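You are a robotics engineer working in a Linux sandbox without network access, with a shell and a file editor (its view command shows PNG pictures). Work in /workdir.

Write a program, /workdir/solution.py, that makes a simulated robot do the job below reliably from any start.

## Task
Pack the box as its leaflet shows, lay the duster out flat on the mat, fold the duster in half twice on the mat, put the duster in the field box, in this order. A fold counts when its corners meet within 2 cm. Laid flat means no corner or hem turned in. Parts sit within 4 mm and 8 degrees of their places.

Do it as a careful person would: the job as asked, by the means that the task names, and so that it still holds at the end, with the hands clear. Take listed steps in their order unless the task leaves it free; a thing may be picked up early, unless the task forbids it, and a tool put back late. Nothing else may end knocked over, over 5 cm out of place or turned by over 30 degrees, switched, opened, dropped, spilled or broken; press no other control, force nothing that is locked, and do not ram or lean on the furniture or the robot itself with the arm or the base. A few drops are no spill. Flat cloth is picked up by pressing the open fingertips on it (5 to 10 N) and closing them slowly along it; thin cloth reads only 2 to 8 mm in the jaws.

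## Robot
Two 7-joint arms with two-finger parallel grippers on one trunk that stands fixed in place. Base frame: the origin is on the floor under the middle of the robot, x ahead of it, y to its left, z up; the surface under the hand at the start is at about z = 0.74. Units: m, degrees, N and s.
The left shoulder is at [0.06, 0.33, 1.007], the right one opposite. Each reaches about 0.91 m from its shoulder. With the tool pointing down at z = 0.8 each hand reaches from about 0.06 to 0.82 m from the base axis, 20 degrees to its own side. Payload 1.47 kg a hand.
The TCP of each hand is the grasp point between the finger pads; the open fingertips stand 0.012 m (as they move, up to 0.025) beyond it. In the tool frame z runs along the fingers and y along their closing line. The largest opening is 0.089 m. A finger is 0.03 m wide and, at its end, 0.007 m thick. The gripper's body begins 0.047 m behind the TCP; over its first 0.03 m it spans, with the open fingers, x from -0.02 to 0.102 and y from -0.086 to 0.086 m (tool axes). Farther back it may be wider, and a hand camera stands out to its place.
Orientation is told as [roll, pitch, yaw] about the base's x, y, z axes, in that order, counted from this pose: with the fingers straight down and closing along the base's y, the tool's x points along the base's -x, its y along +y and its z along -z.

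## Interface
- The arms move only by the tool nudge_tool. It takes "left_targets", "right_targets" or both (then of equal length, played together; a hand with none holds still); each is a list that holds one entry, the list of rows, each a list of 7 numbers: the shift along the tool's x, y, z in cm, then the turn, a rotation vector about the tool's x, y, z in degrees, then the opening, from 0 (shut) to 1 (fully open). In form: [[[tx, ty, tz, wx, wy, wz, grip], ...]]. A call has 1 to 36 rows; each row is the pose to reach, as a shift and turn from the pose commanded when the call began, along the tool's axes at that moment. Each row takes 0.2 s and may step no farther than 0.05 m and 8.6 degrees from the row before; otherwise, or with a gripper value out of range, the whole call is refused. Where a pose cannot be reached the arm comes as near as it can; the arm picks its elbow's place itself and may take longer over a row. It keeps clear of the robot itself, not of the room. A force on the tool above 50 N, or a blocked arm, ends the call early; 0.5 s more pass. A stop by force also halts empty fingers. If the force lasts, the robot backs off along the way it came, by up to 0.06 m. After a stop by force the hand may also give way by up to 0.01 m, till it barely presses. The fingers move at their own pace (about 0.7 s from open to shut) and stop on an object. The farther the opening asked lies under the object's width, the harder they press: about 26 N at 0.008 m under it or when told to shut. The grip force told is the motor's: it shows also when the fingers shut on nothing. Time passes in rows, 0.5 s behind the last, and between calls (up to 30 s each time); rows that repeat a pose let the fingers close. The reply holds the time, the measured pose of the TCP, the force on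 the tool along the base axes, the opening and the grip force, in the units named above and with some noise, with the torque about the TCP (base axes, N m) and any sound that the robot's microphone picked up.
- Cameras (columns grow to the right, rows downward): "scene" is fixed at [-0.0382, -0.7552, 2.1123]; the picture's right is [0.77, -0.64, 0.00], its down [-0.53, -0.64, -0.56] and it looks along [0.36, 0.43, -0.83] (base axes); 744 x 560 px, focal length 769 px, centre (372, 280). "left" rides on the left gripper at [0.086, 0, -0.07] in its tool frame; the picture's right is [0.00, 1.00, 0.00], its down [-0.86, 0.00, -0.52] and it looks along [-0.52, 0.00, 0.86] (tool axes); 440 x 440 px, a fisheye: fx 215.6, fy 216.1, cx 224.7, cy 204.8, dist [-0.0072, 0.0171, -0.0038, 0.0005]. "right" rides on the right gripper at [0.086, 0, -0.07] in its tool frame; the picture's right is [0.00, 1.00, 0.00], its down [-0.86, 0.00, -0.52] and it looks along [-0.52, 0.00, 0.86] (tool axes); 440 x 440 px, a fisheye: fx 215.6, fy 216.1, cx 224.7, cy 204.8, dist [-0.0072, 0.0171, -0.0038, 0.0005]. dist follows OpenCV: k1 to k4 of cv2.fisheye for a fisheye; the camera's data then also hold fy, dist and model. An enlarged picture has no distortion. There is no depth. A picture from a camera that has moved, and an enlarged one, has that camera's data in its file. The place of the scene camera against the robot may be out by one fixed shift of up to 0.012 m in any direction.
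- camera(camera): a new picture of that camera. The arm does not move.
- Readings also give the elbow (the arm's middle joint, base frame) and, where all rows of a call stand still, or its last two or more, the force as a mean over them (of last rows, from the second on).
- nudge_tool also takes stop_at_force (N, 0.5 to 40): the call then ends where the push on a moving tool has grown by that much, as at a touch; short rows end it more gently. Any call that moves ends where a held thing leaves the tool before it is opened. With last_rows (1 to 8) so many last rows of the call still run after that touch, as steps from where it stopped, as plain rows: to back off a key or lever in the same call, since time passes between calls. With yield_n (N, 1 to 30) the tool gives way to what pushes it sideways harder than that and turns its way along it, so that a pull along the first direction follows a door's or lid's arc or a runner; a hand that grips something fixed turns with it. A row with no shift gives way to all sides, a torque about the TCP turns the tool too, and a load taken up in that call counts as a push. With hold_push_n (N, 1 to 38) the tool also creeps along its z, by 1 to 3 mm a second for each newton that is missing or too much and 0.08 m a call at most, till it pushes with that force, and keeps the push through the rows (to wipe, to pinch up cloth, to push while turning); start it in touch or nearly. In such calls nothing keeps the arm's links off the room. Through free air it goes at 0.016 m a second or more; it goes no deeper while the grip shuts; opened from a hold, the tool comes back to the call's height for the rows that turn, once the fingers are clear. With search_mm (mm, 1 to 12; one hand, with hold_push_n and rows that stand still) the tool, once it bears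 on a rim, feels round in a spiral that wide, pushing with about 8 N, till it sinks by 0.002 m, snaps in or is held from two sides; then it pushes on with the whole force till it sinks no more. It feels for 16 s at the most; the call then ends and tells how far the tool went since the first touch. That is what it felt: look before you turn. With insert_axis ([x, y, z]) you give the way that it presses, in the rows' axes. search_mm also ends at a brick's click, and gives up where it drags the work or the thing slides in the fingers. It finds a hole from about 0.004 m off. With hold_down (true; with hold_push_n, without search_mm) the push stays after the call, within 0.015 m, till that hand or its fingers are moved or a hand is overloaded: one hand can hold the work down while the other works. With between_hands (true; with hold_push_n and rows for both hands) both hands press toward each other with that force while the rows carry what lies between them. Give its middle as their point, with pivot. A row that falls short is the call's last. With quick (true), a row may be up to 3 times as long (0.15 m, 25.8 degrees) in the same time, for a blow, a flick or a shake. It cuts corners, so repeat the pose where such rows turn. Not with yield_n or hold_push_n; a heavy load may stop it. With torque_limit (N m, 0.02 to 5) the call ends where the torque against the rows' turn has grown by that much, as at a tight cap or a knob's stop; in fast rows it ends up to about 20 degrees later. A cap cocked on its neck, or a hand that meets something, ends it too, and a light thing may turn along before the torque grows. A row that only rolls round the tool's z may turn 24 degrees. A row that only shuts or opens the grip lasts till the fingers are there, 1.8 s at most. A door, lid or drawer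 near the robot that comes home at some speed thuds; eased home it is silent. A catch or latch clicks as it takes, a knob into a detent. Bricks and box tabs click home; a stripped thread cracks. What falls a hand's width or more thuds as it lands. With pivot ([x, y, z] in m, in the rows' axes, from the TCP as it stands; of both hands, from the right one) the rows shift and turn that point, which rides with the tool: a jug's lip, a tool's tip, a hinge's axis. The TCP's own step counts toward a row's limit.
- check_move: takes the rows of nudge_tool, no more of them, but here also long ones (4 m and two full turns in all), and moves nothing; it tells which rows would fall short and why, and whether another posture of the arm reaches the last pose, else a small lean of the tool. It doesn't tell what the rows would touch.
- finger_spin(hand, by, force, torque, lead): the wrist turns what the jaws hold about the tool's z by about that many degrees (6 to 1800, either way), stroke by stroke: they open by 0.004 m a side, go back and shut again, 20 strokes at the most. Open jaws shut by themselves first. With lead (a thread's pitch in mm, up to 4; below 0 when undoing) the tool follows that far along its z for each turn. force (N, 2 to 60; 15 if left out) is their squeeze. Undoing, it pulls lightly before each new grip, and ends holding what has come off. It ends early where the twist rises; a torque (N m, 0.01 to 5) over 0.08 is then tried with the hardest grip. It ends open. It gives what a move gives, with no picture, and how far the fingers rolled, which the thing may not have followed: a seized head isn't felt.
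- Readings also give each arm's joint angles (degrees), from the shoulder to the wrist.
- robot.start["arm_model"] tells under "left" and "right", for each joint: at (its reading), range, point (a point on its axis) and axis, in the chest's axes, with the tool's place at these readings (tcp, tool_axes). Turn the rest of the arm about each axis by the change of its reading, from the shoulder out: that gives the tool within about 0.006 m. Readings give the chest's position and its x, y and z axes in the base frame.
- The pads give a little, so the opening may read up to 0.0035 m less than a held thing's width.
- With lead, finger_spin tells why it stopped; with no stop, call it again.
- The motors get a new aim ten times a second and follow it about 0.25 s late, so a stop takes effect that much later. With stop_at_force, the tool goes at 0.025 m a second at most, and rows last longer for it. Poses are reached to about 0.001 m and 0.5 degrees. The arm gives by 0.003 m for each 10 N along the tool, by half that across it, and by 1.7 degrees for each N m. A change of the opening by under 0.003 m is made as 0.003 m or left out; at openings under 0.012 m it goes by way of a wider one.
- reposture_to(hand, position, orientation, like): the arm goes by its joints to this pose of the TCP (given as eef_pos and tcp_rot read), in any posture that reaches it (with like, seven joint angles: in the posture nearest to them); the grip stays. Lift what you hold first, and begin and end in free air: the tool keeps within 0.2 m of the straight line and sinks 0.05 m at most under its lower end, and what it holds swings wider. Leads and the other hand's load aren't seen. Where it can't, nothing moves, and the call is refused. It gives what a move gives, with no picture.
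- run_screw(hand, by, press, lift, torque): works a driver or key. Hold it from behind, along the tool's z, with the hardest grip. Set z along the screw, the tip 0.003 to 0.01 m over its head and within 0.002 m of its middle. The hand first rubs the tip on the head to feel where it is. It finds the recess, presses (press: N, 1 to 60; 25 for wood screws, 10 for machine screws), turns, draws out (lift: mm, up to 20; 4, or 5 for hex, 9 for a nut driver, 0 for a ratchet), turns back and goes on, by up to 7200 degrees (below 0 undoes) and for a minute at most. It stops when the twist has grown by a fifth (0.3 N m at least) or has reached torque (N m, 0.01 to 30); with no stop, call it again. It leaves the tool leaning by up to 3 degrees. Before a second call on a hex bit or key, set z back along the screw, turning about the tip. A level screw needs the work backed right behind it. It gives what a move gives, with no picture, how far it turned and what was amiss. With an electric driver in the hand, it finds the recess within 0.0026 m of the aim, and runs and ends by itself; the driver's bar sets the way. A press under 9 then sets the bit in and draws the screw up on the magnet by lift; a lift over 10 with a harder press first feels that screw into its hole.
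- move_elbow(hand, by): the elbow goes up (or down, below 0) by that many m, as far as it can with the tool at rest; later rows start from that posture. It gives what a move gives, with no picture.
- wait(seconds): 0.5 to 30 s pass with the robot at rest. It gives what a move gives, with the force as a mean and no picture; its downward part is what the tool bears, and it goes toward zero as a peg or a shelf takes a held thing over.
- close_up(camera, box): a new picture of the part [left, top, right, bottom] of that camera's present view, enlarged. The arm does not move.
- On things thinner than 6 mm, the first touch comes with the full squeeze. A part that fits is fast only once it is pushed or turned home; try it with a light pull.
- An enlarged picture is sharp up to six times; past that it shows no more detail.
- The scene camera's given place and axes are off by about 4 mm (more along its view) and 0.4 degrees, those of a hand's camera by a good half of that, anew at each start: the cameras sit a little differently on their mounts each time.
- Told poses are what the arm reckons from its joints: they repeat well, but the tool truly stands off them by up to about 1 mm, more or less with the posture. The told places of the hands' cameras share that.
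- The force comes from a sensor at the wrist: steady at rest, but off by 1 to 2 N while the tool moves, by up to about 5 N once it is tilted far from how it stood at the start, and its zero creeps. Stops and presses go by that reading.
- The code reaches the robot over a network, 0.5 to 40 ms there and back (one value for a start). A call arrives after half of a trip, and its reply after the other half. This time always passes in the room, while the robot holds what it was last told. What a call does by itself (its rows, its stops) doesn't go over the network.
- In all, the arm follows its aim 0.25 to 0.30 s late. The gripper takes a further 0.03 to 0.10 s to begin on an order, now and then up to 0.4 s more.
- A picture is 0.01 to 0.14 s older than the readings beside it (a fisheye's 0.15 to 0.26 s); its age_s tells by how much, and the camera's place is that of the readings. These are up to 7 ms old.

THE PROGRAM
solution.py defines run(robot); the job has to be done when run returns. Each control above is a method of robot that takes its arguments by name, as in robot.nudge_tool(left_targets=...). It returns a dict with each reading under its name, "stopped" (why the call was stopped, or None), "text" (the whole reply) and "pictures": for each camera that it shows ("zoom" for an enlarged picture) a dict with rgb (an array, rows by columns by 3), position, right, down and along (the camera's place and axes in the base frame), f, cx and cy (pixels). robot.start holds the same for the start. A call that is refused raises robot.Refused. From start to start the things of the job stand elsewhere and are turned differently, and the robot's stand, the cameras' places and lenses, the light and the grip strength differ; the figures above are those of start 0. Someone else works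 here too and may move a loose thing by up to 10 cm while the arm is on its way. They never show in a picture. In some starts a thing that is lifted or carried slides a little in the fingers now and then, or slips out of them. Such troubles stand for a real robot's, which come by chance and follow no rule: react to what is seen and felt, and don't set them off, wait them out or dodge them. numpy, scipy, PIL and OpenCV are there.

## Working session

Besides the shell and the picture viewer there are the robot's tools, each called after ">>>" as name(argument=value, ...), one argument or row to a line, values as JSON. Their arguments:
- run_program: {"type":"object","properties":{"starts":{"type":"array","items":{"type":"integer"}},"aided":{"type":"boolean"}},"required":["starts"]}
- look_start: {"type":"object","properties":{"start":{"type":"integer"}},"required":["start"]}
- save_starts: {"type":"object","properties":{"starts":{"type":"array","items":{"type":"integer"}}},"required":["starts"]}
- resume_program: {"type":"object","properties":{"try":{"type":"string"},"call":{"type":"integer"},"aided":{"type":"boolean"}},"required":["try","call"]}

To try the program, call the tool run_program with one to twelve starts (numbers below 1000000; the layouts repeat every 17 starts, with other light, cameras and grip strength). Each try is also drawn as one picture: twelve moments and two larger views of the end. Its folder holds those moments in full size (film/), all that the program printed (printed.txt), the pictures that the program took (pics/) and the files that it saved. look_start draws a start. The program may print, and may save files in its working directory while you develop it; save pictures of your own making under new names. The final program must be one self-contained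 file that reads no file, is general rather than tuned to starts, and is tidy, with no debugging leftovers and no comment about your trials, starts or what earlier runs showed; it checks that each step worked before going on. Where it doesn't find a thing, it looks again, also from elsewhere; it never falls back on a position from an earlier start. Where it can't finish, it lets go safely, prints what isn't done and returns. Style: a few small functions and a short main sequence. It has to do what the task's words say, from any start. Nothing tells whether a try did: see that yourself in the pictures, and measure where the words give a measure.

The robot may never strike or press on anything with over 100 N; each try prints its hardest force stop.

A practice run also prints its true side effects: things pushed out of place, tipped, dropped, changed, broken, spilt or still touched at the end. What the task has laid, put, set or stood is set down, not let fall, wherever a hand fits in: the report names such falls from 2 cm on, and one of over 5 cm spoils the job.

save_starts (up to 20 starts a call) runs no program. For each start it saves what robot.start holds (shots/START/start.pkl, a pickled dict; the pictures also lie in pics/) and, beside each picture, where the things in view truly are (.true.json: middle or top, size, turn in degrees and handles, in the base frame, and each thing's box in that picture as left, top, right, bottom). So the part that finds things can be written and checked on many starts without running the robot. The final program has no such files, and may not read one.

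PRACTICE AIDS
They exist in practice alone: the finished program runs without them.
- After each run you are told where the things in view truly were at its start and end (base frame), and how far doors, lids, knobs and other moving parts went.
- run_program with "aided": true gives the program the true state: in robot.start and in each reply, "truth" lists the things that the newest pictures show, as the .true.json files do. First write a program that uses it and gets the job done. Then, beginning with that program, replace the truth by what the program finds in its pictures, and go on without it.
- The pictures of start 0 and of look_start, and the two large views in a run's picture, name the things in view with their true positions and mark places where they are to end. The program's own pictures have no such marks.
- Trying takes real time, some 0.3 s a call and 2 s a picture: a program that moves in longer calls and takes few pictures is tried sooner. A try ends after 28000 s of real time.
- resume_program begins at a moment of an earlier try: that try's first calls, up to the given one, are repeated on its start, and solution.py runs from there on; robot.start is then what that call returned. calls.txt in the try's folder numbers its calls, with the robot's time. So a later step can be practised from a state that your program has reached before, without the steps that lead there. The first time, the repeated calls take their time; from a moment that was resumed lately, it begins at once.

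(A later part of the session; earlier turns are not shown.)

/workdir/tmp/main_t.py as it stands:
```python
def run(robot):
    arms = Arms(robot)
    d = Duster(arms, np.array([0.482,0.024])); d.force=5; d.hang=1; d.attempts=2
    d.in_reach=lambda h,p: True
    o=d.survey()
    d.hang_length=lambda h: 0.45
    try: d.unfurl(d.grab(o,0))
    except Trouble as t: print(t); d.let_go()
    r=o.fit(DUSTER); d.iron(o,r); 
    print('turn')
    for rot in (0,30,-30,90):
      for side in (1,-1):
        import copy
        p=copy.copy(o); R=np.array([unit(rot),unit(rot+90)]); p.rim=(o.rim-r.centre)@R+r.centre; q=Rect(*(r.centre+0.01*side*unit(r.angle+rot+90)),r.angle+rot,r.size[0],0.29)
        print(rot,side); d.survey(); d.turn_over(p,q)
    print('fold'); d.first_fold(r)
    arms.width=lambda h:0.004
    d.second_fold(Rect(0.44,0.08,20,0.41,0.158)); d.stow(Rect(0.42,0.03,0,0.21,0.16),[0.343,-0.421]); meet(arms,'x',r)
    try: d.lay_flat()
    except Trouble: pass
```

```bash
cd /workdir/dev; cat core.py; cat main_cloth.py; cat debug.py; cat mk.sh
```

```text
import itertools

import numpy as np
import cv2
from scipy import ndimage, optimize
from scipy.spatial.transform import Rotation as Rot

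TABLE = 0.74
HANDS = ('left', 'right')
SIDE = {'left': 1, 'right': -1}
OTHER = {'left': 'right', 'right': 'left'}
SHOULDER = {'left': np.array([0.06, 0.33, 1.007]), 'right': np.array([0.06, -0.33, 1.007])}
FULL_OPEN = 0.0887
TOOL_DOWN = np.diag([-1.0, 1.0, -1.0])
LOW = TABLE + 0.024                 # height of the TCP with the shut fingertips on the table
UP = np.array([0, 0, 1, 0, 0, 0, 0.0])


class Trouble(Exception):
    """A step could not be done."""


def note(*words):
    pass


def unit(deg):
    return np.array([np.cos(np.radians(deg)), np.sin(np.radians(deg))])


def bearing(v):
    return float(np.degrees(np.arctan2(v[1], v[0])))


def wrap(deg, period=360):
    return (deg + period / 2) % period - period / 2


def dist(a, b):
    return float(np.linalg.norm(np.asarray(a) - np.asarray(b)))


def square(centre, half, z=TABLE):
    return [[centre[0] + a * half[0], centre[1] + b * half[1], z] for a in (-1, 0, 1) for b in (-1, 0, 1)]


def retreat(opening):
    """How far the fingertips draw back as they open."""
    return 0.013 * opening ** 3


def orient(yaw, lean=(0, 0)):
    """Tool axes for a yaw and a lean (degrees, the level direction in which the fingers point)."""
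    tilt = Rot.from_rotvec([lean[1], -lean[0], 0], degrees=True)
    return (tilt * Rot.from_euler('z', yaw, degrees=True)).as_matrix() @ TOOL_DOWN


def angles(axes):
    """The yaw and the lean of these tool axes."""
    z = axes[:, 2]
    lean = unit(bearing(z)) * np.degrees(np.arccos(np.clip(-z[2], -1, 1)))
    return -bearing((orient(0, lean).T @ axes)[:, 0]), lean


def azimuth(hand, p):
    return bearing(np.asarray(p[:2]) - SHOULDER[hand][:2])


def wrist_span(hand, p, lean=(0, 0)):
    """Distance from the shoulder to the wrist; the arm is straight at 0.649 m."""
    z = orient(0, lean)[:, 2]
    w = np.asarray(p) - 0.247 * z - SHOULDER[hand]
    return np.hypot(w @ z, np.linalg.norm(w - (w @ z) * z) - 0.076)


def pose(p, yaw, lean=(0, 0), grip=0.0):
    return np.array([*p, yaw, *lean, grip], float)


def reaching(hand, p, yaw, grip=0.0):
    """A pose that leans as much as the arm needs: outward when far away, inward when high and close to the shoulder."""
    out = unit(azimuth(hand, p))
    far = next((a for a in range(0, 80, 2) if wrist_span(hand, p, out * a) < 0.63), 80)
    close = np.clip(200 * (0.38 - dist(p[:2], SHOULDER[hand][:2])), 0, 25) * np.clip((p[2] - 0.8) / 0.15, 0, 1)
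    return pose(p, yaw, out * (far or -close), grip)


def wrist_turn(hand, p, yaw):
    """How far the last joint stands from its middle; it ends at about 170 degrees."""
    return abs(yaw - azimuth(hand, p) - 180)


def hull(q):
    """Level corners of the gripper's body and camera at a pose."""
    shape = np.array([[-0.025, 0.088], [0.03, 0.088], [0.105, 0.03], [0.105, -0.03], [0.03, -0.088], [-0.025, -0.088]])
    return q[:2] + shape @ [-unit(q[3]), unit(q[3] + 90)]


class Arms:
    """Moves the hands through poses [x, y, z, yaw, lean x, lean y, grip]; yaw counts whole turns of the wrist."""

    def __init__(self, robot):
        self.robot = robot
        self.state = robot.start
        self.grip = {h: min(1.0, self.width(h) / FULL_OPEN) for h in HANDS}

    def pos(self, hand):
        return np.array(self.state[hand + '_eef_pos'], float)

    def axes(self, hand):
        return Rot.from_euler('xyz', self.state[hand + '_tcp_rot'], degrees=True).as_matrix() @ TOOL_DOWN

    def force(self, hand):
        return np.array(self.state[hand + '_force'], float)

    def width(self, hand):
        return self.state[hand + '_gripper_width']

    def now(self, hand):
        yaw, lean = angles(self.axes(hand))
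        guess = azimuth(hand, self.pos(hand)) + 180 + SIDE[hand] * self.state[hand + '_joint angles'][6]
        return pose(self.pos(hand), guess + wrap(yaw - guess), lean, self.grip[hand])

    def but(self, hand, p=None, yaw=None, lean=None, grip=None):
        """The present pose with some of its parts changed."""
        q = self.now(hand)
        for part, value in ((slice(0, 3), p), (3, yaw), (slice(4, 6), lean), (6, grip)):
            if value is not None:
                q[part] = value
        return q

    def call(self, control, **arguments):
        try:
            return getattr(self.robot, control)(**arguments)
        except self.robot.Refused as refusal:
            raise Trouble(f'the robot refused a call ({refusal})') from refusal

    def send(self, rows, **options):
        for hand, poses in rows.items():
            p, axes = self.pos(hand), self.axes(hand)
            options[hand + '_targets'] = [[
                np.r_[axes.T @ (q[:3] - p) * 100,
                      Rot.from_matrix(axes.T @ orient(q[3], q[4:6])).as_rotvec(degrees=True),
                      np.clip(q[6], 0, 1)].tolist() for q in poses]]
            self.grip[hand] = poses[-1][6]
        self.state = self.call('nudge_tool', **options)
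        note('sent', self.state, len(poses))

    def lift_elbow(self, hand):
        """Brings the elbow back up if it has swung aside, as it does bit by bit."""
        side = np.cross(self.pos(hand) - 0.247 * self.axes(hand)[:, 2] - SHOULDER[hand], UP[:3])
        if abs((self.state[hand + '_elbow'] - SHOULDER[hand]) @ side) > 0.11 * np.linalg.norm(side):
            self.state = self.call('move_elbow', hand=hand, by=0.4)
            note('ELBOW', hand, self.state[hand + '_elbow'], self.state['time_s'])

    def move(self, ways, step=0.045, turn=8.0, **options):
        """Plays lists of waypoints, one list a hand, together. Tells whether all hands arrived."""
        if options.get('quick'):
            step, turn = 2 * step, 2.5 * turn
        for hand in ways:
            if self.pos(hand)[2] > TABLE + 0.15:
                self.lift_elbow(hand)
        rows = {h: [self.now(h)] for h in ways}
        for k in range(max(len(w) for w in ways.values())):
            legs = {h: (rows[h][-1], w[min(k, len(w) - 1)]) for h, w in ways.items()}
            n = max(max(dist(a[:3], b[:3]) / step, np.linalg.norm(a[3:6] - b[3:6]) / turn * 1.05, 1) for a, b in legs.values())
            n = int(np.ceil(n))
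            for h, (a, b) in legs.items():
                rows[h] += [a + (b - a) * i / n for i in range(1, n + 1)]
        rows = {h: r[1:] for h, r in rows.items()}
        while True:
            n = min(next((i for i, q in enumerate(r[:36]) if np.linalg.norm(q[3:6] - self.now(h)[3:6]) > 165), 36)
                    for h, r in rows.items())
            part = {h: r[:n] for h, r in rows.items()}
            rows = {h: r[n:] for h, r in rows.items()}
            self.send(part, **options)
            if self.state['stopped'] or any(dist(self.pos(h), r[-1][:3]) > 0.012 for h, r in part.items()):
                note('short', {h: (self.now(h), r[-1]) for h, r in part.items()})
                return False
            if not any(rows.values()):
                return True

    def aim_camera(self, poses):
        """Goes quickly to these poses and rests there, since a picture is older than the readings."""
        return self.move({h: [q] * 3 for h, q in poses.items()}, quick=True)

    def picture(self, camera):
        reply = self.call('camera', camera=camera)
        note('picture', reply)
        return reply['pictures'][camera]

    def zoom(self, camera, points):
        """An enlarged picture that just holds these points."""
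        cam = lens(self, camera)
        uv = project(cam, np.asarray(points, float))
        size = np.array(cam['rgb'].shape[1::-1])
        lo, hi = np.clip(uv.min(0), 0, size - 20), np.clip(uv.max(0), 20, size)
        reply = self.call('close_up', camera=camera, box=[int(v) for v in (*lo, *np.maximum(hi, lo + 19))])
        note('picture', reply)
        return reply['pictures']['zoom']


def lens(arms, camera):
    """The camera's data at the present pose, good enough to aim an enlargement."""
    cam = dict(arms.robot.start['pictures'][camera])
    if camera != 'scene':
        axes = arms.axes(camera)
        cam.update(position=arms.pos(camera) + axes @ [0.086, 0, -0.07], right=axes[:, 1],
                   down=axes @ [-0.855, 0, -0.518], along=axes @ [-0.518, 0, 0.855])
    return cam


def project(pic, points):
    d = np.asarray(points, float) - pic['position']
    x, y, z = d @ pic['right'], d @ pic['down'], d @ pic['along']
    if pic.get('model') == 'fisheye':
        r = np.hypot(x, y) + 1e-12
        t = np.arctan2(r, z)
        scale = t * np.polyval([*pic['dist'][::-1], 1], t * t) / r
    else:
        scale = 1 / np.maximum(z, 1e-3)
    return np.stack([pic['cx'] + pic['f'] * scale * x, pic['cy'] + pic.get('fy', pic['f']) * scale * y], -1)


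def sample(pic, points, image=None):
    """The picture's colours at a grid of points in space; black outside the picture."""
    uv = (project(pic, points) - 0.5).astype(np.float32)
    return cv2.remap(pic['rgb'] if image is None else image, uv[..., 0], uv[..., 1], cv2.INTER_LINEAR)


class Plan:
    """A level grid; rows run along x and columns along y."""

    def __init__(self, centre, half, z=TABLE, res=0.001):
        self.res, self.origin = res, np.asarray(centre[:2]) - half
        n = np.round(2 * np.broadcast_to(half, 2) / res).astype(int)
        x, y = np.meshgrid(*(self.origin[i] + res * np.arange(n[i]) for i in (0, 1)), indexing='ij')
        self.points = np.dstack([x, y, np.full_like(x, z)])

    def xy(self, pixels):
        """Base coordinates of (column, row) pixels."""
        return self.origin + self.res * np.asarray(pixels, float)[..., ::-1]


CAP, LAP, PULL = 330, 0.014, 0.007
def run(robot):
    arms = Arms(robot)
    mat = np.array(_find(robot.start, 'mat')[0]['top'][:2])
    d = Duster(arms, mat)
    last = None
    while True:
        try:
            d.stow(d.second_fold(d.first_fold(d.lay_flat(last))), [0.3435, mat[1] - 0.445])
            meet(arms, 'stowed')
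            return
        except Trouble as trouble:
            note('TROUBLE', trouble)
            if arms.state['time_s'] > CAP or arms.pos('right')[1] < mat[1] - 0.39: return
            d.let_go()
            last = 'misplaced' if 'reach' in str(trouble) else None
import time as _time
np.set_printoptions(precision=3, suppress=True, linewidth=250)
_T0 = _time.time()
_LOG = open('log.txt', 'w')
def _things(r):
    t = r.get('truth')
    return [] if t is None else t['things'] if isinstance(t, dict) else t
def _find(r, name):
    return [t for t in _things(r) if t['name'] == name]
_n = [0]
def note(*w):
    if w[0] == 'sent':
        r = w[1]
        extra = [l[:150] for l in r['text'].split('\n') if not l.startswith(('time_s', 'left_', 'right_', 'chest', 'left joints allow', 'right joints allow', 'stops so far'))]
        s = f"  [{_time.time()-_T0:.0f}s sim {r['time_s']}] {w[2]} rows " + ' | '.join(f"{h[0]} {r[h+'_eef_pos']} {r[h+'_tcp_rot']} F {r[h+'_force']} w {r[h+'_gripper_width']} e {np.round(r[h+'_elbow'],2).tolist()} q7 {r[h+'_joint angles'][6]:.0f}" for h in HANDS) + (f'\n  NOTE {extra}' if extra else '')
    elif w[0] == 'picture':
        d = _find(w[1], 'duster')
        s = "  picture" + (f" TRUTH {d[0]['own_corners']} open {d[0]['lies_open']} top {d[0]['top_z']}" if d else '')
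    else:
        s = ' '.join(str(v) for v in w)
    _LOG.write(s + '\n'); _LOG.flush()
def show(name, im):
    _n[0] += 1
    cv2.imwrite(f'dbg{_n[0]:02d}_{name}.png', im[..., ::-1] if im.ndim == 3 else im)
def resumed(robot):
    if 'left' not in (robot.start.get('pictures') or {}):
        pics = {c: robot.camera(camera=c)['pictures'][c] for c in HANDS}
        robot.start['pictures'] = pics
def jaws(arms, h, name, r=0.045):
    A = arms.axes(h); p = arms.pos(h)
    pts = [p + A @ [0, b * r, 0.015 + c * r] for b in (-1, 1) for c in (-1, 1)]
    cam = lens(arms, h); uv = project(cam, np.array([p + A @ [0, 0, 0.015]]))[0]; k = int(r / 0.12 * 216)
    reply = arms.robot.close_up(camera=h, box=[int(np.clip(v, 0, 440)) for v in (uv[0] - k, uv[1] - k, uv[0] + k, uv[1] + k)])
    note('picture', reply)
    show(name + h[0], reply['pictures']['zoom']['rgb'])
def spot(arms, h, p, name, r=0.05):
    pic = arms.zoom(h, [[p[0] + a * r, p[1] + b * r, TABLE] for a in (-1, 1) for b in (-1, 1)])
    show(name + h[0], pic['rgb'])
def draw(o, marks=(), rect=None):
    im = o.image.copy()
    px = lambda p: tuple(int(v) for v in ((np.asarray(p[:2]) - o.plan.origin) / o.plan.res)[::-1])
    for p in marks:
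        cv2.circle(im, px(p), 7, (255, 0, 0), 2)
    if rect is not None:
        for p in rect.corners():
            cv2.circle(im, px(p), 2, (0, 0, 255), -1)
    return im[::-1, ::-1]
def variant(robot, n, salt=0):
    return int(abs(np.asarray(robot.start['pictures']['scene']['position']).sum()) * 1e4 // (1 + 6 * salt)) % n
def layout(robot):
    T = {0: [0.694, 0.086], 1: [0.592, 0.066], 2: [0.619, 0.193], 3: [0.666, 0.005], 4: [0.688, 0.021], 5: [0.691, 0.079], 6: [0.652, 0.01], 7: [0.58, 0.056], 8: [0.673, 0.103], 9: [0.575, 0.004], 10: [0.607, 0.083], 11: [0.612, 0.044], 13: [0.625, 0.031], 14: [0.607, 0.072], 15: [0.614, 0.017], 16: [0.622, 0.074]}
    c = _find(robot.start, 'duster')[0]['centre'][:2]
    return min(T, key=lambda k: dist(T[k], c))
def truth_of(arms):
    return _find(arms.robot.close_up(camera='left', box=[0, 0, 440, 440]), 'duster') or _find(arms.robot.close_up(camera='right', box=[0, 0, 440, 440]), 'duster')
def report(d, o, rect, name):
    C = sorted(rect.corners(), key=lambda c: (c[0] < rect.centre[0], c[1] < rect.centre[1]))
    show(name, draw(o, rect=rect)[40:640, 60:660])
    T = truth_of(d.arms)
    note('REPORT', name, round(d.arms.state['time_s']), 's share', round(o.area / DUSTER.prod(), 3), 'off', round(1000 * abs(rect.outside(o.rim)).max()), 'gaps', [round(1000 * dist(c, o.nearest(c))) for c in C],
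         *(('true', [round(1000 * min(dist(c, t[:2]) for t in T[0]['own_corners'])) - 6 for c in C], T[0]['lies_open'], T[0]['top_z']) if T else ()))
def meet(arms, name, rect=None):
    T = truth_of(arms)
    if T:
        C = np.array(T[0]['own_corners']); D = np.linalg.norm(C[:, None] - C, axis=2) * 1000
        note('STAGE', name, round(arms.state['time_s']), 's', *(() if rect is None else (rect.size.round(3),)), 'd', sorted(int(v) for v in D[np.triu_indices(4, 1)] if v < 200), 'top', T[0]['top_z'], 'open', T[0]['lies_open'])
        note('corners', name, C.tolist())
def side(arms, name, hands=HANDS, box=(125, 110, 325, 310)):
    ims = []
    for h in hands:
        reply = arms.robot.close_up(camera=h, box=list(box))
        ims.append(reply['pictures']['zoom']['rgb'])
    T = _find(reply, 'duster')
    note('SIDE', name, {h: arms.width(h) for h in HANDS}, T and T[0]['own_corners'])
    show(name, np.hstack(ims))
import pickle as _pickle
_KEPT = []
_LAST = [[]]
_note0 = note
def note(*w):
    if w[0] == 'picture':
        _LAST[0] = _things(w[1])
    _note0(*w)
def keep(name, pic, arms):
    _KEPT.append(dict(name=name, pic={k: v for k, v in pic.items() if not (isinstance(v, np.ndarray) and v.ndim == 2)}, pos=arms.pos('right'), axes=arms.axes('right'), width=arms.width('right'), things=_LAST[0], time=arms.state['time_s']))
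    _pickle.dump(_KEPT, open('data.pkl', 'wb'))
def truth_near(kind, place):
    T = [t for t in _LAST[0] if t['name'] == kind.name]
    if not T:
        return None
    c = put(place, [0, 0, kind.size[2] / 2])
    t = min(T, key=lambda t: dist(t['centre'], c))
    return 'true-est', np.round((t['centre'] - c) * 1000, 1).tolist(), 'yaw', 0 if kind.round else round(wrap(t['yaw'] - bearing(place[:, 0]), 180 if kind is PACK else 360), 1), 'tilt', t['tilt']
def trace(arms, name, along, points=None):
    T = truth_of(arms)
    if T:
        points = points or {h: arms.pos(h)[:2] for h in HANDS}
        C = np.array(T[0]['own_corners']); A = np.array([unit(along), unit(along + 90)]); o = (points['left'] + points['right']) / 2
        note('TRACE', name, round(along, 1), (np.c_[(C[:, :2] - o) @ A.T, C[:, 2] - TABLE] * 1000).round().astype(int).tolist(), 'hands', [((points[h] - o) @ A.T * 1000).round(1).tolist() for h in HANDS])
def study(d, packet):
    corner = packet.rect.at(1, -1)
    for yaw in (90, 140):
        d.arms.aim_camera({'right': pose([*(corner - 0.0 * unit(yaw + 180)), 0.85], yaw, grip=1), 'left': d.parked('left')})
        keep('corner', d.arms.zoom('right', square(corner, (0.045, 0.045))), d.arms)
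        show('corner', _KEPT[-1]['pic']['rgb'])
cd /workdir; cat dev/core.py dev/debug.py dev/see.py dev/fit.py dev/models.py dev/pack.py dev/cloth.py dev/$1 dev/guard.py > solution.py; python3 -m py_compile solution.py
```

```bash
cd /workdir/dev; cat see.py; cat guard.py; cat sheet.py; cat folds.py; cat sum.sh; cat main_pack.py; cat main_t.py fake.py
```

```text
# ---------------------------------------------------------------- seeing the duster

DUSTER = np.array([0.410, 0.311])


def yellowness(rgb):
    r, g, b = cv2.split(cv2.GaussianBlur(rgb.astype(np.float32), (0, 0), 0.8))
    return np.where(g > 0.6 * r, (np.minimum(r, g) - b) / (r + g + b + 15), 0).astype(np.float32)


def largest(mask):
    labels, n = ndimage.label(mask)
    return ndimage.binary_fill_holes(labels == 1 + np.argmax(np.bincount(labels.ravel())[1:])) if n else mask


class Rect:
    """A level rectangle: its middle, the bearing of its first side, and its two side lengths."""

    def __init__(self, x, y, angle, length, width):
        self.centre, self.angle, self.size = np.array([x, y]), angle, np.array([length, width])
        self.axes = np.array([unit(angle), unit(angle + 90)])

    def at(self, a, b):
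        """The point at these shares (-1 to 1) of the half sides."""
        return self.centre + (np.array([a, b]) * self.size / 2) @ self.axes

    def outside(self, points):
        """How far the points lie outside the rim; negative inside."""
        return (abs((points - self.centre) @ self.axes.T) - self.size / 2).max(-1)

    def corners(self):
        return np.array([self.at(a, b) for a, b in ((1, 1), (-1, 1), (-1, -1), (1, -1))])


class Outline:
    """The outline of the yellow cloth in a picture, laid on a level plan."""

    def __init__(self, pic, plan, allowed=True):
        self.image = sample(pic, plan.points)
        self.plan = plan
        rough = largest(ndimage.binary_opening((sample(pic, plan.points, yellowness(pic['rgb'])) > 0.13) & allowed, iterations=2))
        if rough.sum() * plan.res ** 2 < 0.003:
            raise Trouble('the duster is not in sight')
        tint = self.image.astype(np.float32) @ np.float32([0.5, 0.5, -1])
        core = ndimage.binary_erosion(rough, iterations=7)
        level = cv2.GaussianBlur(tint * core, (0, 0), 10) / (cv2.GaussianBlur(np.float32(core), (0, 0), 10) + 1e-6)
        self.mask = largest(core | rough & (tint > 0.5 * level))
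        self.area = self.mask.sum() * plan.res ** 2
        self.centre = plan.xy(np.argwhere(self.mask).mean(0)[::-1])
        raw = max(cv2.findContours(self.mask.astype(np.uint8), cv2.RETR_EXTERNAL, cv2.CHAIN_APPROX_NONE)[0], key=len)
        raw = ndimage.gaussian_filter1d(plan.xy(raw[:, 0]), 1.5, axis=0, mode='wrap')
        arc = np.r_[0, np.cumsum(np.linalg.norm(np.diff(raw, axis=0), axis=1))]
        self.rim = np.stack([np.interp(np.arange(0, arc[-1], 0.001), arc, raw[:, i]) for i in (0, 1)], 1)
        if cv2.contourArea(np.float32(self.rim), oriented=True) < 0:
            self.rim = self.rim[::-1]

    def nearest(self, p):
        return self.rim[np.argmin(np.linalg.norm(self.rim - p, axis=1))]

    def tips(self, span=30, widest=135):
        """Convex bends of the outline as (point, inward bearing, angle), sharpest first."""
        ahead, behind = (np.roll(self.rim, -k, 0) - self.rim for k in (span, -span))
        first = np.degrees(np.arctan2(ahead[:, 1], ahead[:, 0]))
        angle = (np.degrees(np.arctan2(behind[:, 1], behind[:, 0])) - first) % 360
        peaks = np.flatnonzero((angle == ndimage.minimum_filter1d(angle, span + 1, mode='wrap')) & (angle < widest))
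        return [(self.rim[i], first[i] + angle[i] / 2, angle[i]) for i in sorted(peaks, key=lambda i: angle[i])]

    def sides(self):
        """Pairs of tips that may end a side of the cloth, as (flaw, first tip, second tip, full length), counterclockwise."""
        tips = [(np.argmin(np.linalg.norm(self.rim - p, axis=1)), p, angle) for p, _, angle in self.tips(widest=150)]
        for (i, p, a), (j, q, b) in itertools.permutations(tips, 2):
            bow = (np.roll(self.rim, -i, 0)[:(j - i) % len(self.rim)] - p) @ unit(bearing(q - p) - 90)
            if 0.24 < dist(p, q) < 0.44 and bow.max() < 0.06:
                length = DUSTER[int(dist(p, q) < 0.335)]
                yield abs(dist(p, q) - length) + 0.5 * bow.max() - 0.3 * bow.min() + 0.0006 * (abs(a - 92) + abs(b - 92)), p, q, length

    def fit(self, size, free=False):
        """The rectangle of this size (if free: of about this size) that the most of the outline follows."""
        rim, trials = self.rim[::4], []
        for angle in range(0, 180, 2):
            axes = np.array([unit(angle), unit(angle + 90)])
            lo, hi = np.percentile(rim @ axes.T, [4, 96], axis=0) + [size / 2, -size / 2]
            trials += [[*(np.array([a, b]) @ axes), angle, *size] for a in (lo[0], hi[0]) for b in (lo[1], hi[1])]
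        start = min(trials, key=lambda t: abs(np.clip(Rect(*t).outside(rim), -0.015, 0.04)).mean())
        n = 5 if free else 3
        best = optimize.least_squares(lambda v: Rect(*v, *start[n:]).outside(rim), start[:n], loss='cauchy',
                                      f_scale=0.003, x_scale=[1, 1, 200, 1, 1][:n]).x
        return Rect(*best, *start[n:])

    def corner_gaps(self, rect):
        return np.array([dist(c, self.nearest(c)) for c in rect.corners()])


_run = run
def run(robot):
    try:
        _run(robot)
    except Exception:
        import traceback
        note(traceback.format_exc())
        print('EXC', traceback.format_exc().strip().split('\n')[-1][:100])
import sys,glob,re
sys.path.insert(0,'/workdir/dev')
from tools import *
# usage: sheet.py out run starts(comma) pattern(regex) scale cols
out,run,starts,pat,scale=sys.argv[1:6]
rows=[]
for s in starts.split(','):
    fs=[f for f in sorted(glob.glob(f'/workdir/runs/{run}_start{s}/dbg*.png')) if re.search(pat,f.split('/')[-1])]
    rows.append([label(np.array(Image.open(f).convert('RGB')),f"{s} {f.split('/')[-1][3:-4]}") for f in fs])
if len(sys.argv)>6:
    ims=[i for r in rows for i in r]; cols=int(sys.argv[6])
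else:
    cols=max(len(r) for r in rows); ims=[i for r in rows for i in r+[np.zeros((8,8,3),np.uint8)]*(cols-len(r))]
grid(ims,out,cols,float(scale))
import sys,glob,re,ast,numpy as np
def table(path):
    out=[]; along=15; size=[0,0]; stray=0
    for l in open(path):
        if l.startswith('MEASURE'):
            m=re.match(r'MEASURE \[(.*?)\] \[(.*?)\] (\S+) stray (\S+)',l); size=[float(v) for v in m[2].split()]; along=float(m[3]); stray=float(m[4]); cen=[float(v) for v in m[1].split()]
        if l.startswith('corners'):
            name=l.split()[1]; C=np.array(ast.literal_eval(l[l.index('[['):]))
            D=np.linalg.norm(C[:,None]-C,axis=2)
            a=np.radians(along if name!='stowed' else 90); A=np.array([[np.cos(a),np.sin(a)],[-np.sin(a),np.cos(a)]])
            U=np.c_[C[:,:2]@A.T,C[:,2]]*1000
            if D.max()>0.2:
                pr=[(i,j) for i in range(4) for j in range(i+1,4) if D[i,j]<0.1]
                s=' '.join(str((U[j]-U[i] if C[j,2]>C[i,2] else U[i]-U[j]).round().astype(int).tolist()).replace(' ','') for i,j in sorted(pr,key=lambda p:C[p[0],0]))
                out.append(f'{name}1 {size[0]*1000:.0f}x{size[1]*1000:.0f} s{stray*1000:.0f} a{along:.0f} {s}')
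            else:
                R=(U-[*U.mean(0)[:2],741]).round().astype(int)
                out.append(f'{name} {size[0]*1000:.0f}x{size[1]*1000:.0f} s{stray*1000:.0f} max {D.max()*1000:.0f} '+str(R.tolist()).replace(' ',''))
    return out
for run in sys.argv[1:]:
    for d in sorted(glob.glob(f'/workdir/runs/{run}_start*'),key=lambda d:int(d.split('start')[-1])):
        try: t=table(d+'/log.txt')
        except Exception as e: t=[repr(e)]
        if t: print(d.split('/')[-1].replace('start',''),' | '.join(t))
# usage: sum.sh run
for d in $(ls -d runs/$1_start* | sort -t t -k3 -n); do echo "== ${d##*start}: $(grep -E '^(FLAT|TROUBLE|STAGE|hang|widths|REPORT|HOLD|stretched)' $d/log.txt | sed -E "s/widths //; s/'left': /L/; s/'right': /R/; s/0\.00([0-9]+)/\1/g; s/FLAT\? /@F/; s/REPORT /@/; s/STAGE /@/; s/VARIANT /V/; s/share //; s/, /,/g; s/hang (0\.[0-9]{2}).*/h\1/; s/TROUBLE/!!/; s/stretched [0-9.]* /s/; s/HOLD/H/; s/[{}]//g" | tr '\n' ' ' | sed 's/@/\n  /g')"; done | cut -c1-220


CAP = 190
def run(robot):
    arms = Arms(robot)
    mat = locate_mat(arms)
    note('MAT', mat)
    arms.move({'left': [Duster(arms, mat).parked('left')]}, quick=True)
    p = Packer(arms, mat)
    p.pack()
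    print('packed', p.packed)


CAP, LAP, PULL = 330, 0.014, 0.007
def run(robot):
    arms = Arms(robot)
    arms.state['text']=''
    d = Duster(arms, [0.482, 0.024])
    Duster.check_fold = lambda self, c, s: (lambda st: (setattr(st, 'rect', Rect(*c, 12, *s)), setattr(st, 'along', 12), setattr(st, 'middle', lambda side, beyond: st.rect.centre + (2*side-1)*(0.078+beyond)*unit(102)), st)[-1])(self.measure(c, s))
    d.stow(d.second_fold(d.first_fold(Rect(0.5,0.03,90,0.41,0.311))), [0.3435, 0.024 - 0.445])
    d.let_go()
    arms.grip['right']=0; d.let_go()
"""Kinematic stand-in: catches syntax/logic errors and step limits before a slow run."""
import sys, pickle, json, os, numpy as np
from scipy.spatial.transform import Rotation as Rot
R0=np.diag([-1.,1,-1])
class Refused(Exception): pass
class Fake:
    Refused=Refused
    def __init__(s, n=15):
        s.start=pickle.load(open(f'/workdir/shots/{n}/start.pkl','rb'))
        s.start['truth']=json.load(open(f'/workdir/shots/{n}/pics/000_scene.true.json'))['things']
        s.st=dict(s.start); s.t=0; s.calls=0
    def nudge_tool(s, left_targets=None, right_targets=None, **kw):
        st=dict(s.st); k=3 if kw.get('quick') else 1; n=0
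        assert not (left_targets and right_targets) or len(left_targets[0])==len(right_targets[0])
        for h,t in (('left',left_targets),('right',right_targets)):
            if t is None: continue
            rows=np.array(t[0]); assert 1<=len(rows)<=36, len(rows); n=len(rows)
            p0=np.array(st[h+'_eef_pos']); A=Rot.from_euler('xyz',st[h+'_tcp_rot'],degrees=True).as_matrix()@R0
            pp,RR=p0,A; q=list(st[h+'_joint angles']); sg=1 if h=='left' else -1
            sh=np.array([0.06,0.33*sg,1.007])
            for r in rows:
                p=p0+A@r[:3]/100; R=A@Rot.from_rotvec(r[3:6],degrees=True).as_matrix()
                rv=Rot.from_matrix(RR.T@R).as_rotvec(degrees=True)
                assert np.linalg.norm(p-pp)<=0.05*k and np.linalg.norm(rv)<=8.6*k, (np.linalg.norm(p-pp),rv)
                az=lambda p: np.degrees(np.arctan2(p[1]-sh[1],p[0]-sh[0]))
                q[6]+=sg*(-rv[2]-(az(p)-az(pp)))
                z=R[:,2]; w=p-0.247*z-sh; span=np.hypot(w@z,np.linalg.norm(w-(w@z)*z)-0.076)
                if span>0.642: print('REACH',h,p.round(3),round(span,3))
                if abs(q[6])>176: print('Q7',h,p.round(3),round(q[6]))
                assert 0<=r[6]<=1
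                pp,RR=p,R
            st[h+'_eef_pos']=pp.round(4).tolist(); st[h+'_tcp_rot']=Rot.from_matrix(RR@R0).as_euler('xyz',degrees=True).round(1).tolist()
            st[h+'_gripper_width']=max(0.003,rows[-1,6]*0.0887); st[h+'_joint angles']=q
        s.t+=0.2*n+0.5; st['time_s']=round(s.t,1); s.st=st; s.calls+=1
        return st
    def render(s, cam, **kw):
        sys.path.insert(0,'/workdir/dev')
        st=dict(s.st); A=Rot.from_euler('xyz',st[cam+'_tcp_rot'],degrees=True).as_matrix()@R0 if cam!='scene' else None
        pic=dict(position=np.array([0.47,0.05,1.5]),right=np.array([0,-1.,0]),down=np.array([-1.,0,0]),along=np.array([0,0,-1.]),f=500,cx=220,cy=220)
        import cv2
        im=np.full((440,440,3),100,np.uint8); cv2.fillPoly(im,[np.array([[90,120],[350,120],[350,320],[90,320]])],(160,130,40)); pic['rgb']=im
        return {'truth':[dict(name='duster',own_corners=[[.67,-.01,.74],[.67,-.01,.74],[.27,-.01,.74],[.27,-.01,.74]],lies_open=1,top_z=.75)],'pictures':{cam:pic,'zoom':pic},'text':'','stopped':None}
    def camera(s,camera): return s.render(camera)
    def close_up(s,camera,box): return s.render(camera)
    def wait(s,seconds): return s.st
if __name__=='__main__':
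    os.makedirs('/workdir/tmp/fake',exist_ok=True); os.chdir('/workdir/tmp/fake')
    g={}; exec(compile(open('/workdir/solution.py').read(),'solution.py','exec'),g)
    f=Fake(int(sys.argv[1]) if len(sys.argv)>1 else 15); g['run'](f); print('sim',f.t,'calls',f.calls)
```

```bash
cd /workdir; sh dev/sum.sh 065 2>/dev/null | cut -c1-170 | head -150
```

```text
== 0: 
  None 5 s 0.205 off 114 gaps [14,221,116,326] true [66,250,143,338] 0.17 0.81 L95 h0.33 R35 h0.44 L27 h0.44 R73 h0.43 L35 s0.421 R25 s0.362 
  unfurled 144 s 0.815 off 70 gaps [14,8,61,35] true [9,0,117,32] 0.81 0.761 H 0.013 (L89.32289470798366,R89.32289470798366,0.38,1) L27,R32 
  redrawn 178 s 1.002 off 12 gaps [5,16,6,7] true [-2,11,0,-5] 0.98 0.75 
  ironed 200 s 1.013 off 4 gaps [1,3,3,1] true [-2,-2,-4,4] 1.0 0.749 L27,R27 
  fold 232 s [0.417 0.157] d [3,10] top 0.751 open 0.51 L35,R45 
  fold 266 s [0.217 0.165] d [9,23,27,27,46,49] top 0.764 open 0.28 R47 4 
  stowed 295 s d [9,14,17,17,22,22] top 0.765 open 0.27 
== 1: 
  None 4 s 0.184 off 114 gaps [7,127,226,355] true [91,130,214,367] 0.2 0.812 L61 h0.34 R31 h0.52 L03 L2 s0.458 R24 s0.331 
  unfurled 118 s 0.818 off 84 gaps [97,4,39,2] true [134,-3,33,2] 0.81 0.775 H 0.013 (L92.07903457383719,R92.07903457383719,0.38,1) L2,R27 
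  redrawn 151 s 0.997 off 12 gaps [4,18,7,2] true [-4,9,-3,-5] 0.98 0.753 
  ironed 174 s 1.023 off 3 gaps [1,2,3,0] true [-4,1,-3,1] 1.0 0.752 L24,R24 
  fold 200 s [0.415 0.157] d [3,13] top 0.753 open 0.51 L51,R37 
  fold 239 s [0.213 0.162] d [4,19,20,31,37,38] top 0.762 open 0.27 R65 27 
  stowed 269 s d [5,18,21,22,25,25] top 0.776 open 0.28 
== 2: 
  None 5 s 0.191 off 127 gaps [307,327,18,42] true [336,399,28,29] 0.2 0.819 L75 h0.34 R43 h0.41 L2 h0.50 R17 s0.497 R32 s0.351 
  unfurled 130 s 0.867 off 66 gaps [68,5,24,9] true [64,-5,18,3] 0.85 0.764 H 0.029 (L93.71117174271839,R93.71117174271839,0.38,1) L23,R23 
  redrawn 161 s 0.978 off 18 gaps [18,6,6,3] true [11,8,-3,-2] 0.95 0.76 
  ironed 185 s 1.018 off 7 gaps [0,7,5,0] true [-5,6,-3,1] 0.98 0.752 L29,R43 
  fold 218 s [0.419 0.158] d [5,15] top 0.757 open 0.51 L49,R23 
  fold 253 s [0.216 0.161] d [8,15,23,24,25,29] top 0.765 open 0.26 R81 32 
  stowed 282 s d [8,12,21,23,24,25] top 0.775 open 0.27 
== 3: 
  None 5 s 0.184 off 136 gaps [325,66,298,19] true [333,56,283,15] 0.19 0.811 L65 h0.31 R24 h0.45 L41 h0.49 R24 s0.465 R24 s0.345 
  unfurled 128 s 0.833 off 66 gaps [84,8,42,2] true [80,3,59,1] 0.83 0.771 H 0.017 (L87.76223089406541,R87.76223089406541,0.38,1) L16,R19 L27 
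  redrawn 164 s 0.987 off 6 gaps [5,9,6,2] true [-2,8,2,0] 0.99 0.758 
  ironed 188 s 1.0 off 3 gaps [2,3,4,1] true [5,-1,3,0] 1.0 0.753 L27,R27 
  fold 221 s [0.413 0.156] d [6,14] top 0.758 open 0.51 L35,R32 
  fold 254 s [0.212 0.16 ] d [9,16,18,18,20,20] top 0.765 open 0.27 R59 41 
  stowed 284 s d [9,13,17,19,19,20] top 0.769 open 0.26 
== 4: 
  None 5 s 0.176 off 98 gaps [4,105,252,346] true [112,135,246,339] 0.18 0.802 L8 h0.27 R36 h0.46 L32 h0.51 R32 s0.464 R27 s0.356 
  unfurled 127 s 0.975 off 17 gaps [9,0,0,9] true [2,1,5,12] 0.95 0.757 
  ironed 152 s 1.025 off 5 gaps [4,1,2,1] true [-3,-1,-4,3] 1.0 0.758 L24,R32 
  fold 192 s [0.419 0.156] d [9,10] top 0.753 open 0.51 L48,R2 
  fold 229 s [0.209 0.16 ] d [9,12,12,13,17,21] top 0.762 open 0.26 R44 36 
  stowed 258 s d [8,11,11,12,19,21] top 0.771 open 0.26 
== 6: 
  None 4 s 0.183 off 121 gaps [149,301,19,218] true [159,301,33,247] 0.18 0.808 L89 h0.32 R35 h0.42 L32 h0.40 R27 h0.50 L19 s0.495 R27 s0.374 
  unfurled 153 s 0.378 off 135 gaps [273,59,49,5] true [306,63,45,27] 0.39 0.768 R43 h0.22 L32 h0.46 R49 h0.42 L89 h0.46 R32 s0.458 R24 s0.356 
  unfurled 309 s 0.39 off 155 gaps [250,117,57,17] true [298,143,56,13] 0.39 0.778 R27 h0.36 L81 h0.44 R35 h0.41 L81 h0.45 R41 s0.46 R27 s0.356 
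  unfurled 453 s 0.386 off 149 gaps [110,3,167,66] true [168,3,161,67] 0.39 0.77 !! the duster does not lie flat 
== 7: 
  None 5 s 0.183 off 112 gaps [26,215,141,344] true [76,200,131,373] 0.2 0.809 L71 h0.37 R44 h0.48 L27 s0.398 R31 s0.39 
  unfurled 100 s 0.671 off 119 gaps [64,1,127,23] true [58,0,153,18] 0.69 0.769 H 0.031 (L-26.189899755556894,R-26.189899755556894,0.29,1) L24,R24 
  redrawn 125 s 0.975 off 8 gaps [11,7,7,7] true [8,1,-2,8] 0.98 0.755 
  ironed 148 s 0.991 off 6 gaps [8,3,0,4] true [-2,5,-2,-2] 1.0 0.75 L24,R24 
  fold 185 s [0.414 0.155] d [9,12] top 0.754 open 0.51 L85,R2 
  fold 221 s [0.212 0.161] d [16,21,22,32,32,47] top 0.765 open 0.27 R95 37 
  stowed 252 s d [10,16,16,30,39,40] top 0.773 open 0.27 
== 8: 
  None 6 s 0.174 off 129 gaps [168,332,1,210] true [172,328,0,217] 0.17 0.835 L61 h0.36 R61 h0.50 L8 s0.475 R29 !! a hand was stopped on its way 
  failed 100 s 0.298 off 117 gaps [18,49,189,238] true [65,36,208,249] 0.31 0.775 L58 h0.22 !! a hand was stopped on its way 
  failed 136 s 0.161 off 117 gaps [313,19,338,87] true [338,62,347,134] 0.18 0.826 L45 h0.40 R45 h0.50 L29 s0.476 R19 s0.355 
  unfurled 238 s 0.384 off 150 gaps [253,52,67,12] true [242,43,71,11] 0.4 0.785 L8 h0.22 R45 h0.42 L19 h0.55 R35 s0.505 R26 s0.396 
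  unfurled 361 s 0.419 off 155 gaps [269,49,28,4] true [280,60,38,14] 0.43 0.769 !! the duster does not lie flat 
== 11: 
  None 5 s 0.179 off 126 gaps [336,67,304,5] true [396,65,316,-3] 0.19 0.805 L0.0108 h0.38 R27 h0.46 L24 h0.51 R4 s0.483 R32 s0.354 
  unfurled 125 s 0.928 off 38 gaps [40,4,27,2] true [39,0,30,6] 0.9 0.768 H 0.031 (L-2.8150100567187906,R-2.8150100567187906,0.29,1) L27,R76 
  redrawn 153 s 1.014 off 9 gaps [12,3,4,7] true [11,1,0,8] 0.98 0.766 
  ironed 176 s 1.033 off 5 gaps [3,1,3,2] true [-1,0,1,3] 0.99 0.763 L24,R24 
  fold 215 s [0.421 0.157] d [6,7] top 0.753 open 0.51 L76,R36 
  fold 251 s [0.217 0.165] d [13,15,15,17,24,25] top 0.764 open 0.27 R68 36 
  stowed 283 s d [8,13,13,14,20,21] top 0.772 open 0.27 
== 13: 
  None 5 s 0.193 off 155 gaps [221,254,2,204] true [230,244,21,242] 0.2 0.8 L71 h0.33 R48 h0.37 L37 h0.44 R28 h0.45 L32 s0.463 R21 s0.363 
  unfurled 150 s 0.428 off 155 gaps [262,74,34,2] true [308,67,32,8] 0.44 0.782 R55 h0.26 L48 h0.50 R28 s0.489 R23 s0.383 
  unfurled 259 s 0.377 off 155 gaps [242,126,12,18] true [279,123,7,12] 0.39 0.777 R37 h0.43 L21 h0.48 R28 s0.495 R28 s0.365 
  unfurled 360 s 0.573 off 155 gaps [232,17,23,3] true [278,8,49,5] 0.58 0.771 !! the duster does not lie flat 
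== 14: 
  None 4 s 0.197 off 133 gaps [276,328,11,72] true [321,376,7,67] 0.21 0.82 L89 h0.35 R32 h0.47 L65 h0.47 R36 s0.413 R32 s0.344 
  unfurled 119 s 0.79 off 78 gaps [97,11,41,7] true [97,0,74,-4] 0.79 0.775 H 0.033 (L87.92560724697798,R87.92560724697798,0.38,1) L19,R29 
  redrawn 151 s 0.94 off 42 gaps [32,15,8,2] true [22,12,-3,-5] 0.94 0.764 
  ironed 174 s 0.999 off 7 gaps [1,9,3,3] true [3,6,-2,0] 1.0 0.753 L4,R29 
  fold 208 s [0.414 0.155] d [8,13] top 0.759 open 0.51 L4,R0.0 
  fold 234 s [0.389 0.156] d [8,13] top 0.76 open 0.48 L76,R36 
  fold 270 s [0.21  0.157] d [4,15,15,18,21,22] top 0.761 open 0.26 R6 36 
  stowed 300 s d [4,9,9,13,15,17] top 0.764 open 0.27 
== 15: 
  None 6 s 0.163 off 116 gaps [320,167,219,10] true [318,149,232,9] 0.18 0.815 L9 h0.38 R0.0 R0.0 R2 h0.47 L27 h0.51 R27 s0.49 R23 s0.378 
  unfurled 152 s 0.363 off 135 gaps [269,79,38,1] true [308,82,38,20] 0.37 0.771 R82 h0.43 L43 h0.41 R43 h0.41 L2 h0.47 R82 s0.461 R35 s0.335 
  unfurled 294 s 0.901 off 47 gaps [52,3,33,6] true [58,-4,43,0] 0.89 0.762 H 0.051 (L-3.4868589462959676,R-3.4868589462959676,0.29,1) L31,R27 
  redrawn 322 s 0.993 off 18 gaps [26,6,1,10] true [32,1,-5,0] 0.98 0.76 
  ironed 344 s 1.021 off 6 gaps [6,1,1,2] true [7,2,-3,-2] 1.0 0.758 L23,R31 
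  fold 380 s [0.418 0.155] d [6,18] top 0.759 open 0.5 L2,R31 
  fold 419 s [0.213 0.161] d [9,16,21,24,26,26] top 0.765 open 0.26 R39 35 
  stowed 450 s d [13,18,22,24,29,35] top 0.772 open 0.26 
```

```bash
cd /workdir; python3 dev/folds.py 065 | cut -c1-330; for s in 0 1 7 3 4; do echo "== $s"; grep -E '^TRACE' runs/065_start$s/log.txt | cut -c1-150; done
```

```text
065_0 fold1 417x157 s3 a12 [-3,0,2] [-8,0,6] | fold 217x165 s11 max 50 [[-13,-11,0],[-16,-12,9],[23,17,1],[6,6,11]] | stowed 217x165 s11 max 22 [[-4,-8,6],[4,-4,11],[10,8,10],[-10,4,19]]
065_1 fold1 415x157 s3 a12 [-2,-2,2] [-7,2,12] | fold 213x162 s9 max 38 [[-18,-18,0],[8,9,0],[12,6,1],[-2,3,16]] | stowed 213x162 s9 max 26 [[-9,-14,6],[8,2,6],[9,4,11],[-7,8,20]]
065_2 fold1 419x158 s4 a12 [-3,1,4] [-13,8,5] | fold 216x161 s7 max 29 [[-12,-8,0],[9,12,0],[13,-2,0],[-10,-2,5]] | stowed 216x161 s7 max 26 [[-6,-11,6],[10,3,6],[4,-3,6],[-10,12,17]]
065_3 fold1 413x156 s9 a12 [-2,0,6] [-6,-1,13] | fold 212x160 s5 max 21 [[-9,-7,0],[5,9,0],[8,0,1],[-4,-3,15]] | stowed 212x160 s5 max 21 [[-7,-8,6],[6,8,6],[5,-2,7],[-3,2,22]]
065_4 fold1 419x156 s4 a12 [-6,-2,9] [-7,-3,6] | fold 209x160 s5 max 21 [[4,-7,8],[4,10,8],[-7,-6,0],[-2,3,6]] | stowed 209x160 s5 max 21 [[2,-8,10],[4,12,10],[-8,-4,6],[2,0,7]]
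065_7 fold1 414x155 s7 a12 [-6,-6,4] [12,3,2] | fold 212x161 s9 max 48 [[20,-12,0],[4,-9,5],[-23,9,0],[-2,12,0]] | stowed 212x161 s9 max 40 [[15,-3,10],[-24,-13,6],[1,4,6],[7,11,11]]
065_11 fold1 421x157 s3 a13 [-7,-4,1] [-7,-2,1] | fold 217x165 s8 max 25 [[8,-6,0],[-2,-11,11],[-3,4,2],[-3,13,12]] | stowed 217x165 s8 max 21 [[10,1,11],[-4,2,15],[-10,-9,10],[4,5,6]]
065_14 fold1 414x155 s8 a12 [-3,1,8] [-14,-2,1] | fold1 389x156 s9 a13 [-2,-1,8] [-13,-3,1] | fold 210x157 s5 max 22 [[-9,-10,0],[7,4,0],[10,1,2],[-8,5,6]] | stowed 210x157 s5 max 17 [[-2,-5,6],[4,1,6],[6,-2,8],[-8,6,12]]
065_15 fold1 418x155 s5 a12 [-7,-2,1] [-11,5,14] | fold 213x161 s12 max 26 [[-6,5,0],[3,4,0],[10,-9,6],[-7,0,24]] | stowed 213x161 s12 max 36 [[-10,-13,9],[3,0,6],[9,-1,18],[-2,14,31]]
== 0
TRACE flat 1.2 [[-211, -161, 1], [-204, 156, 7], [211, 156, 1], [203, -156, 9]] hands [[192.0, 0.0], [-192.0, -0.0]]
TRACE pinch1 1.2 [[-209, -142, 1], [-205, 139, 7], [214, 140, 1], [207, -138, 9]] hands [[192.0, 0.0], [-192.0, -0.0]]
TRACE hang1 12 [[-211, 14, 21], [-202, 36, 23], [209, 31, 20], [203, -3, 17]] hands [[192.3, 0.3], [-192.3, -0.3]]
TRACE strip 12.5 [[-209, -71, 3], [-206, -70, 1], [212, -70, 5], [203, -70, 11]] hands [[0.3, 72.8], [-0.3, -72.8]]
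TRACE pinch2 12.5 [[-191, -72, 2], [-194, -69, 1], [196, -68, 5], [183, -68, 11]] hands [[0.3, 72.8], [-0.3, -72.8]]
TRACE hang2 12.5 [[-32, -85, 19], [-5, -83, 26], [-23, -64, 1], [44, -78, 25]] hands [[1.2, 77.1], [-1.2, -77.1]]
== 1
TRACE flat 2.0 [[-211, -158, 6], [-207, 159, 1], [208, 160, 1], [202, -154, 12]] hands [[192.1, -0.0], [-192.1, 0.0]]
TRACE pinch1 2.0 [[-212, -140, 4], [-208, 141, 1], [211, 140, 1], [202, -139, 12]] hands [[192.1, -0.0], [-192.1, 0.0]]
TRACE hang1 12 [[-213, -29, 25], [-208, -2, 19], [208, -3, 16], [200, -19, 18]] hands [[192.6, 0.2], [-192.6, -0.2]]
TRACE strip 12.5 [[-211, -70, 8], [-208, -68, 6], [208, -70, 1], [202, -67, 13]] hands [[0.0, 73.4], [-0.0, -73.4]]
TRACE pinch2 12.5 [[-190, -72, 8], [-190, -72, 6], [194, -68, 1], [187, -65, 14]] hands [[0.0, 73.4], [-0.0, -73.4]]
TRACE hang2 12.5 [[-37, -79, 23], [-4, -72, 2], [1, -70, 1], [41, -82, 34]] hands [[0.8, 76.5], [-0.8, -76.5]]
== 7
TRACE flat 91.4 [[208, 160, 1], [201, -151, 1], [-210, -159, 1], [-206, 158, 6]] hands [[190.1, -0.0], [-190.1, 0.0]]
TRACE pinch1 91.4 [[211, 141, 1], [202, -134, 1], [-210, -141, 1], [-206, 138, 6]] hands [[190.1, -0.0], [-190.1, 0.0]]
TRACE hang1 12 [[211, -7, 22], [196, -14, 25], [-214, -15, 21], [-201, 6, 20]] hands [[190.4, 0.1], [-190.4, -0.1]]
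TRACE strip 12.3 [[212, -64, 4], [200, -67, 2], [-210, -71, 5], [-204, -65, 1]] hands [[1.1, 71.9], [-1.1, -71.9]]
TRACE pinch2 12.3 [[194, -68, 3], [181, -70, 2], [-189, -70, 5], [-187, -65, 1]] hands [[1.1, 71.9], [-1.1, -71.9]]
TRACE hang2 12.3 [[17, -65, 2], [24, -68, 22], [-19, -55, 4], [0, -53, 4]] hands [[1.4, 74.8], [-1.4, -74.8]]
== 3
TRACE flat -3.3 [[-209, -158, 6], [-207, 159, 3], [210, 160, 1], [202, -155, 13]] hands [[191.2, -0.0], [-191.2, 0.0]]
TRACE pinch1 -3.3 [[-209, -139, 8], [-207, 142, 3], [212, 140, 1], [204, -138, 13]] hands [[191.2, -0.0], [-191.2, 0.0]]
TRACE hang1 12 [[-208, -35, 26], [-206, -9, 16], [210, 1, 17], [201, -35, 22]] hands [[191.3, 0.0], [-191.3, -0.0]]
TRACE strip 12.3 [[-207, -69, 7], [-205, -69, 1], [211, -69, 1], [204, -70, 14]] hands [[-1.1, 73.2], [1.1, -73.2]]
TRACE pinch2 12.3 [[-187, -72, 7], [-189, -70, 1], [195, -67, 1], [188, -66, 14]] hands [[-1.1, 73.2], [1.1, -73.2]]
TRACE hang2 12.3 [[-44, -58, 17], [-11, -58, 1], [3, -67, 1], [15, -75, 21]] hands [[-1.4, 75.7], [1.4, -75.7]]
== 4
TRACE flat 91.6 [[210, 160, 5], [206, -158, 1], [-209, -158, 6], [-199, 152, 18]] hands [[192.5, -0.0], [-192.5, 0.0]]
TRACE pinch1 91.6 [[212, 140, 5], [207, -142, 1], [-211, -141, 6], [-200, 133, 18]] hands [[192.5, -0.0], [-192.5, 0.0]]
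TRACE hang1 12 [[209, 2, 18], [202, -26, 16], [-210, -24, 21], [-197, 8, 23]] hands [[193.0, 0.2], [-193.0, -0.2]]
TRACE strip 12.1 [[211, -67, 2], [205, -70, 8], [-211, -67, 10], [-206, -66, 1]] hands [[1.2, 72.5], [-1.2, -72.5]]
TRACE pinch2 12.1 [[193, -69, 1], [184, -71, 7], [-190, -68, 9], [-187, -65, 1]] hands [[1.2, 72.5], [-1.2, -72.5]]
TRACE hang2 12.1 [[-11, -70, 3], [28, -49, 3], [-30, -59, 8], [-12, -68, 2]] hands [[1.1, 76.6], [-1.1, -76.6]]
```

```bash
cd /workdir; ls runs | sed 's/_start.*//' | uniq -c | tr '\n' ' '; echo; grep -n "def \|\"\"\"" dev/cloth_020.py | sed -n '/fold/,$p' | head -40; echo; for i in 14 15 16 17 18 19 20 21 22 24; do echo "--- x$i"; grep -nE "#|def |V ==|V==" dev/x$i.py | head -8 | cut -c1-170; done
```

```text
      1 002       1 003       4 004      12 005      12 006       8 007       1 008       1 009       1 010       1 011       1 012       1 013       1 014       1 015       1 016       1 017      12 018      12 019      12 020       1 021       1 022       1 023       1 024       1 025       1 026       1 027       1 028      12 029       1 030       1 031       1 032       1 033       1 034       1 035       1 036       1 037       1 038       1 039       1 040       1 041       1 042       1 043       1 044       1 045       1 046       1 047       1 048       1 049       1 050       1 051       1 052       1 053       1 054      12 055      12 056       3 057      12 058      12 059      12 060      12 061       4 062       1 063       1 064      12 065 
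336:    def first_fold(self, rect):
337:        """Lifts the duster by both ends of its long middle line and lays the hanging halves down together."""
353:    def second_fold(self, rect):
374:    def stow(self, rect, bay):

--- x14
4:def strip_now(arms):
11:def trial(d, du, lift, opening, force, mode):
42:def run(robot):
--- x15
4:def fold2(d, rect, lift, opening, force):
20:    def go(legs, name, hands=HANDS, **k):
32:def run(robot):
--- x16
4:def fold2(d, rect, lift, back, opening, hover, lean, inset):
21:    def go(legs, name, hands=HANDS, **k):
36:def run(robot):
--- x17
4:def fold2(d, rect, off, depth, opening, force, lean):
15:    def rq(t, z, du=0.0, slack=0.0):
17:    def lq(t, z):
22:    def go(legs, name, du, **k):
34:def run(robot):
--- x18
4:def fold2(d, rect, inset, lopen, lforce, legs, opening, hover, press):
23:    def go(legs, name, hands=HANDS, **k):
38:def run(robot):
--- x19
4:def fold2(d, rect, inset, lopen, lforce, lift, legs, hover, vin):
19:    def go(legs, name, hands=HANDS, **k):
34:def run(robot):
--- x20
4:def fold2(d, rect, inset, rise, lap, opening, force, taut, bias):
22:    def go(legs, name, hands=HANDS, **k):
37:def run(robot):
--- x21
4:def fold2(d, rect, inset, rise, lap, opening, force):
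24:    def go(legs, name, hands=HANDS, **k):
35:def run(robot):
--- x22
4:def fold2(d, rect, inset, back, up, rise, lap, opening, force, taut, bias):
24:    def go(legs, name, hands=HANDS, **k):
38:def run(robot):
--- x24
4:def run(robot):
6:    def tell(n):
8:    def up():
```

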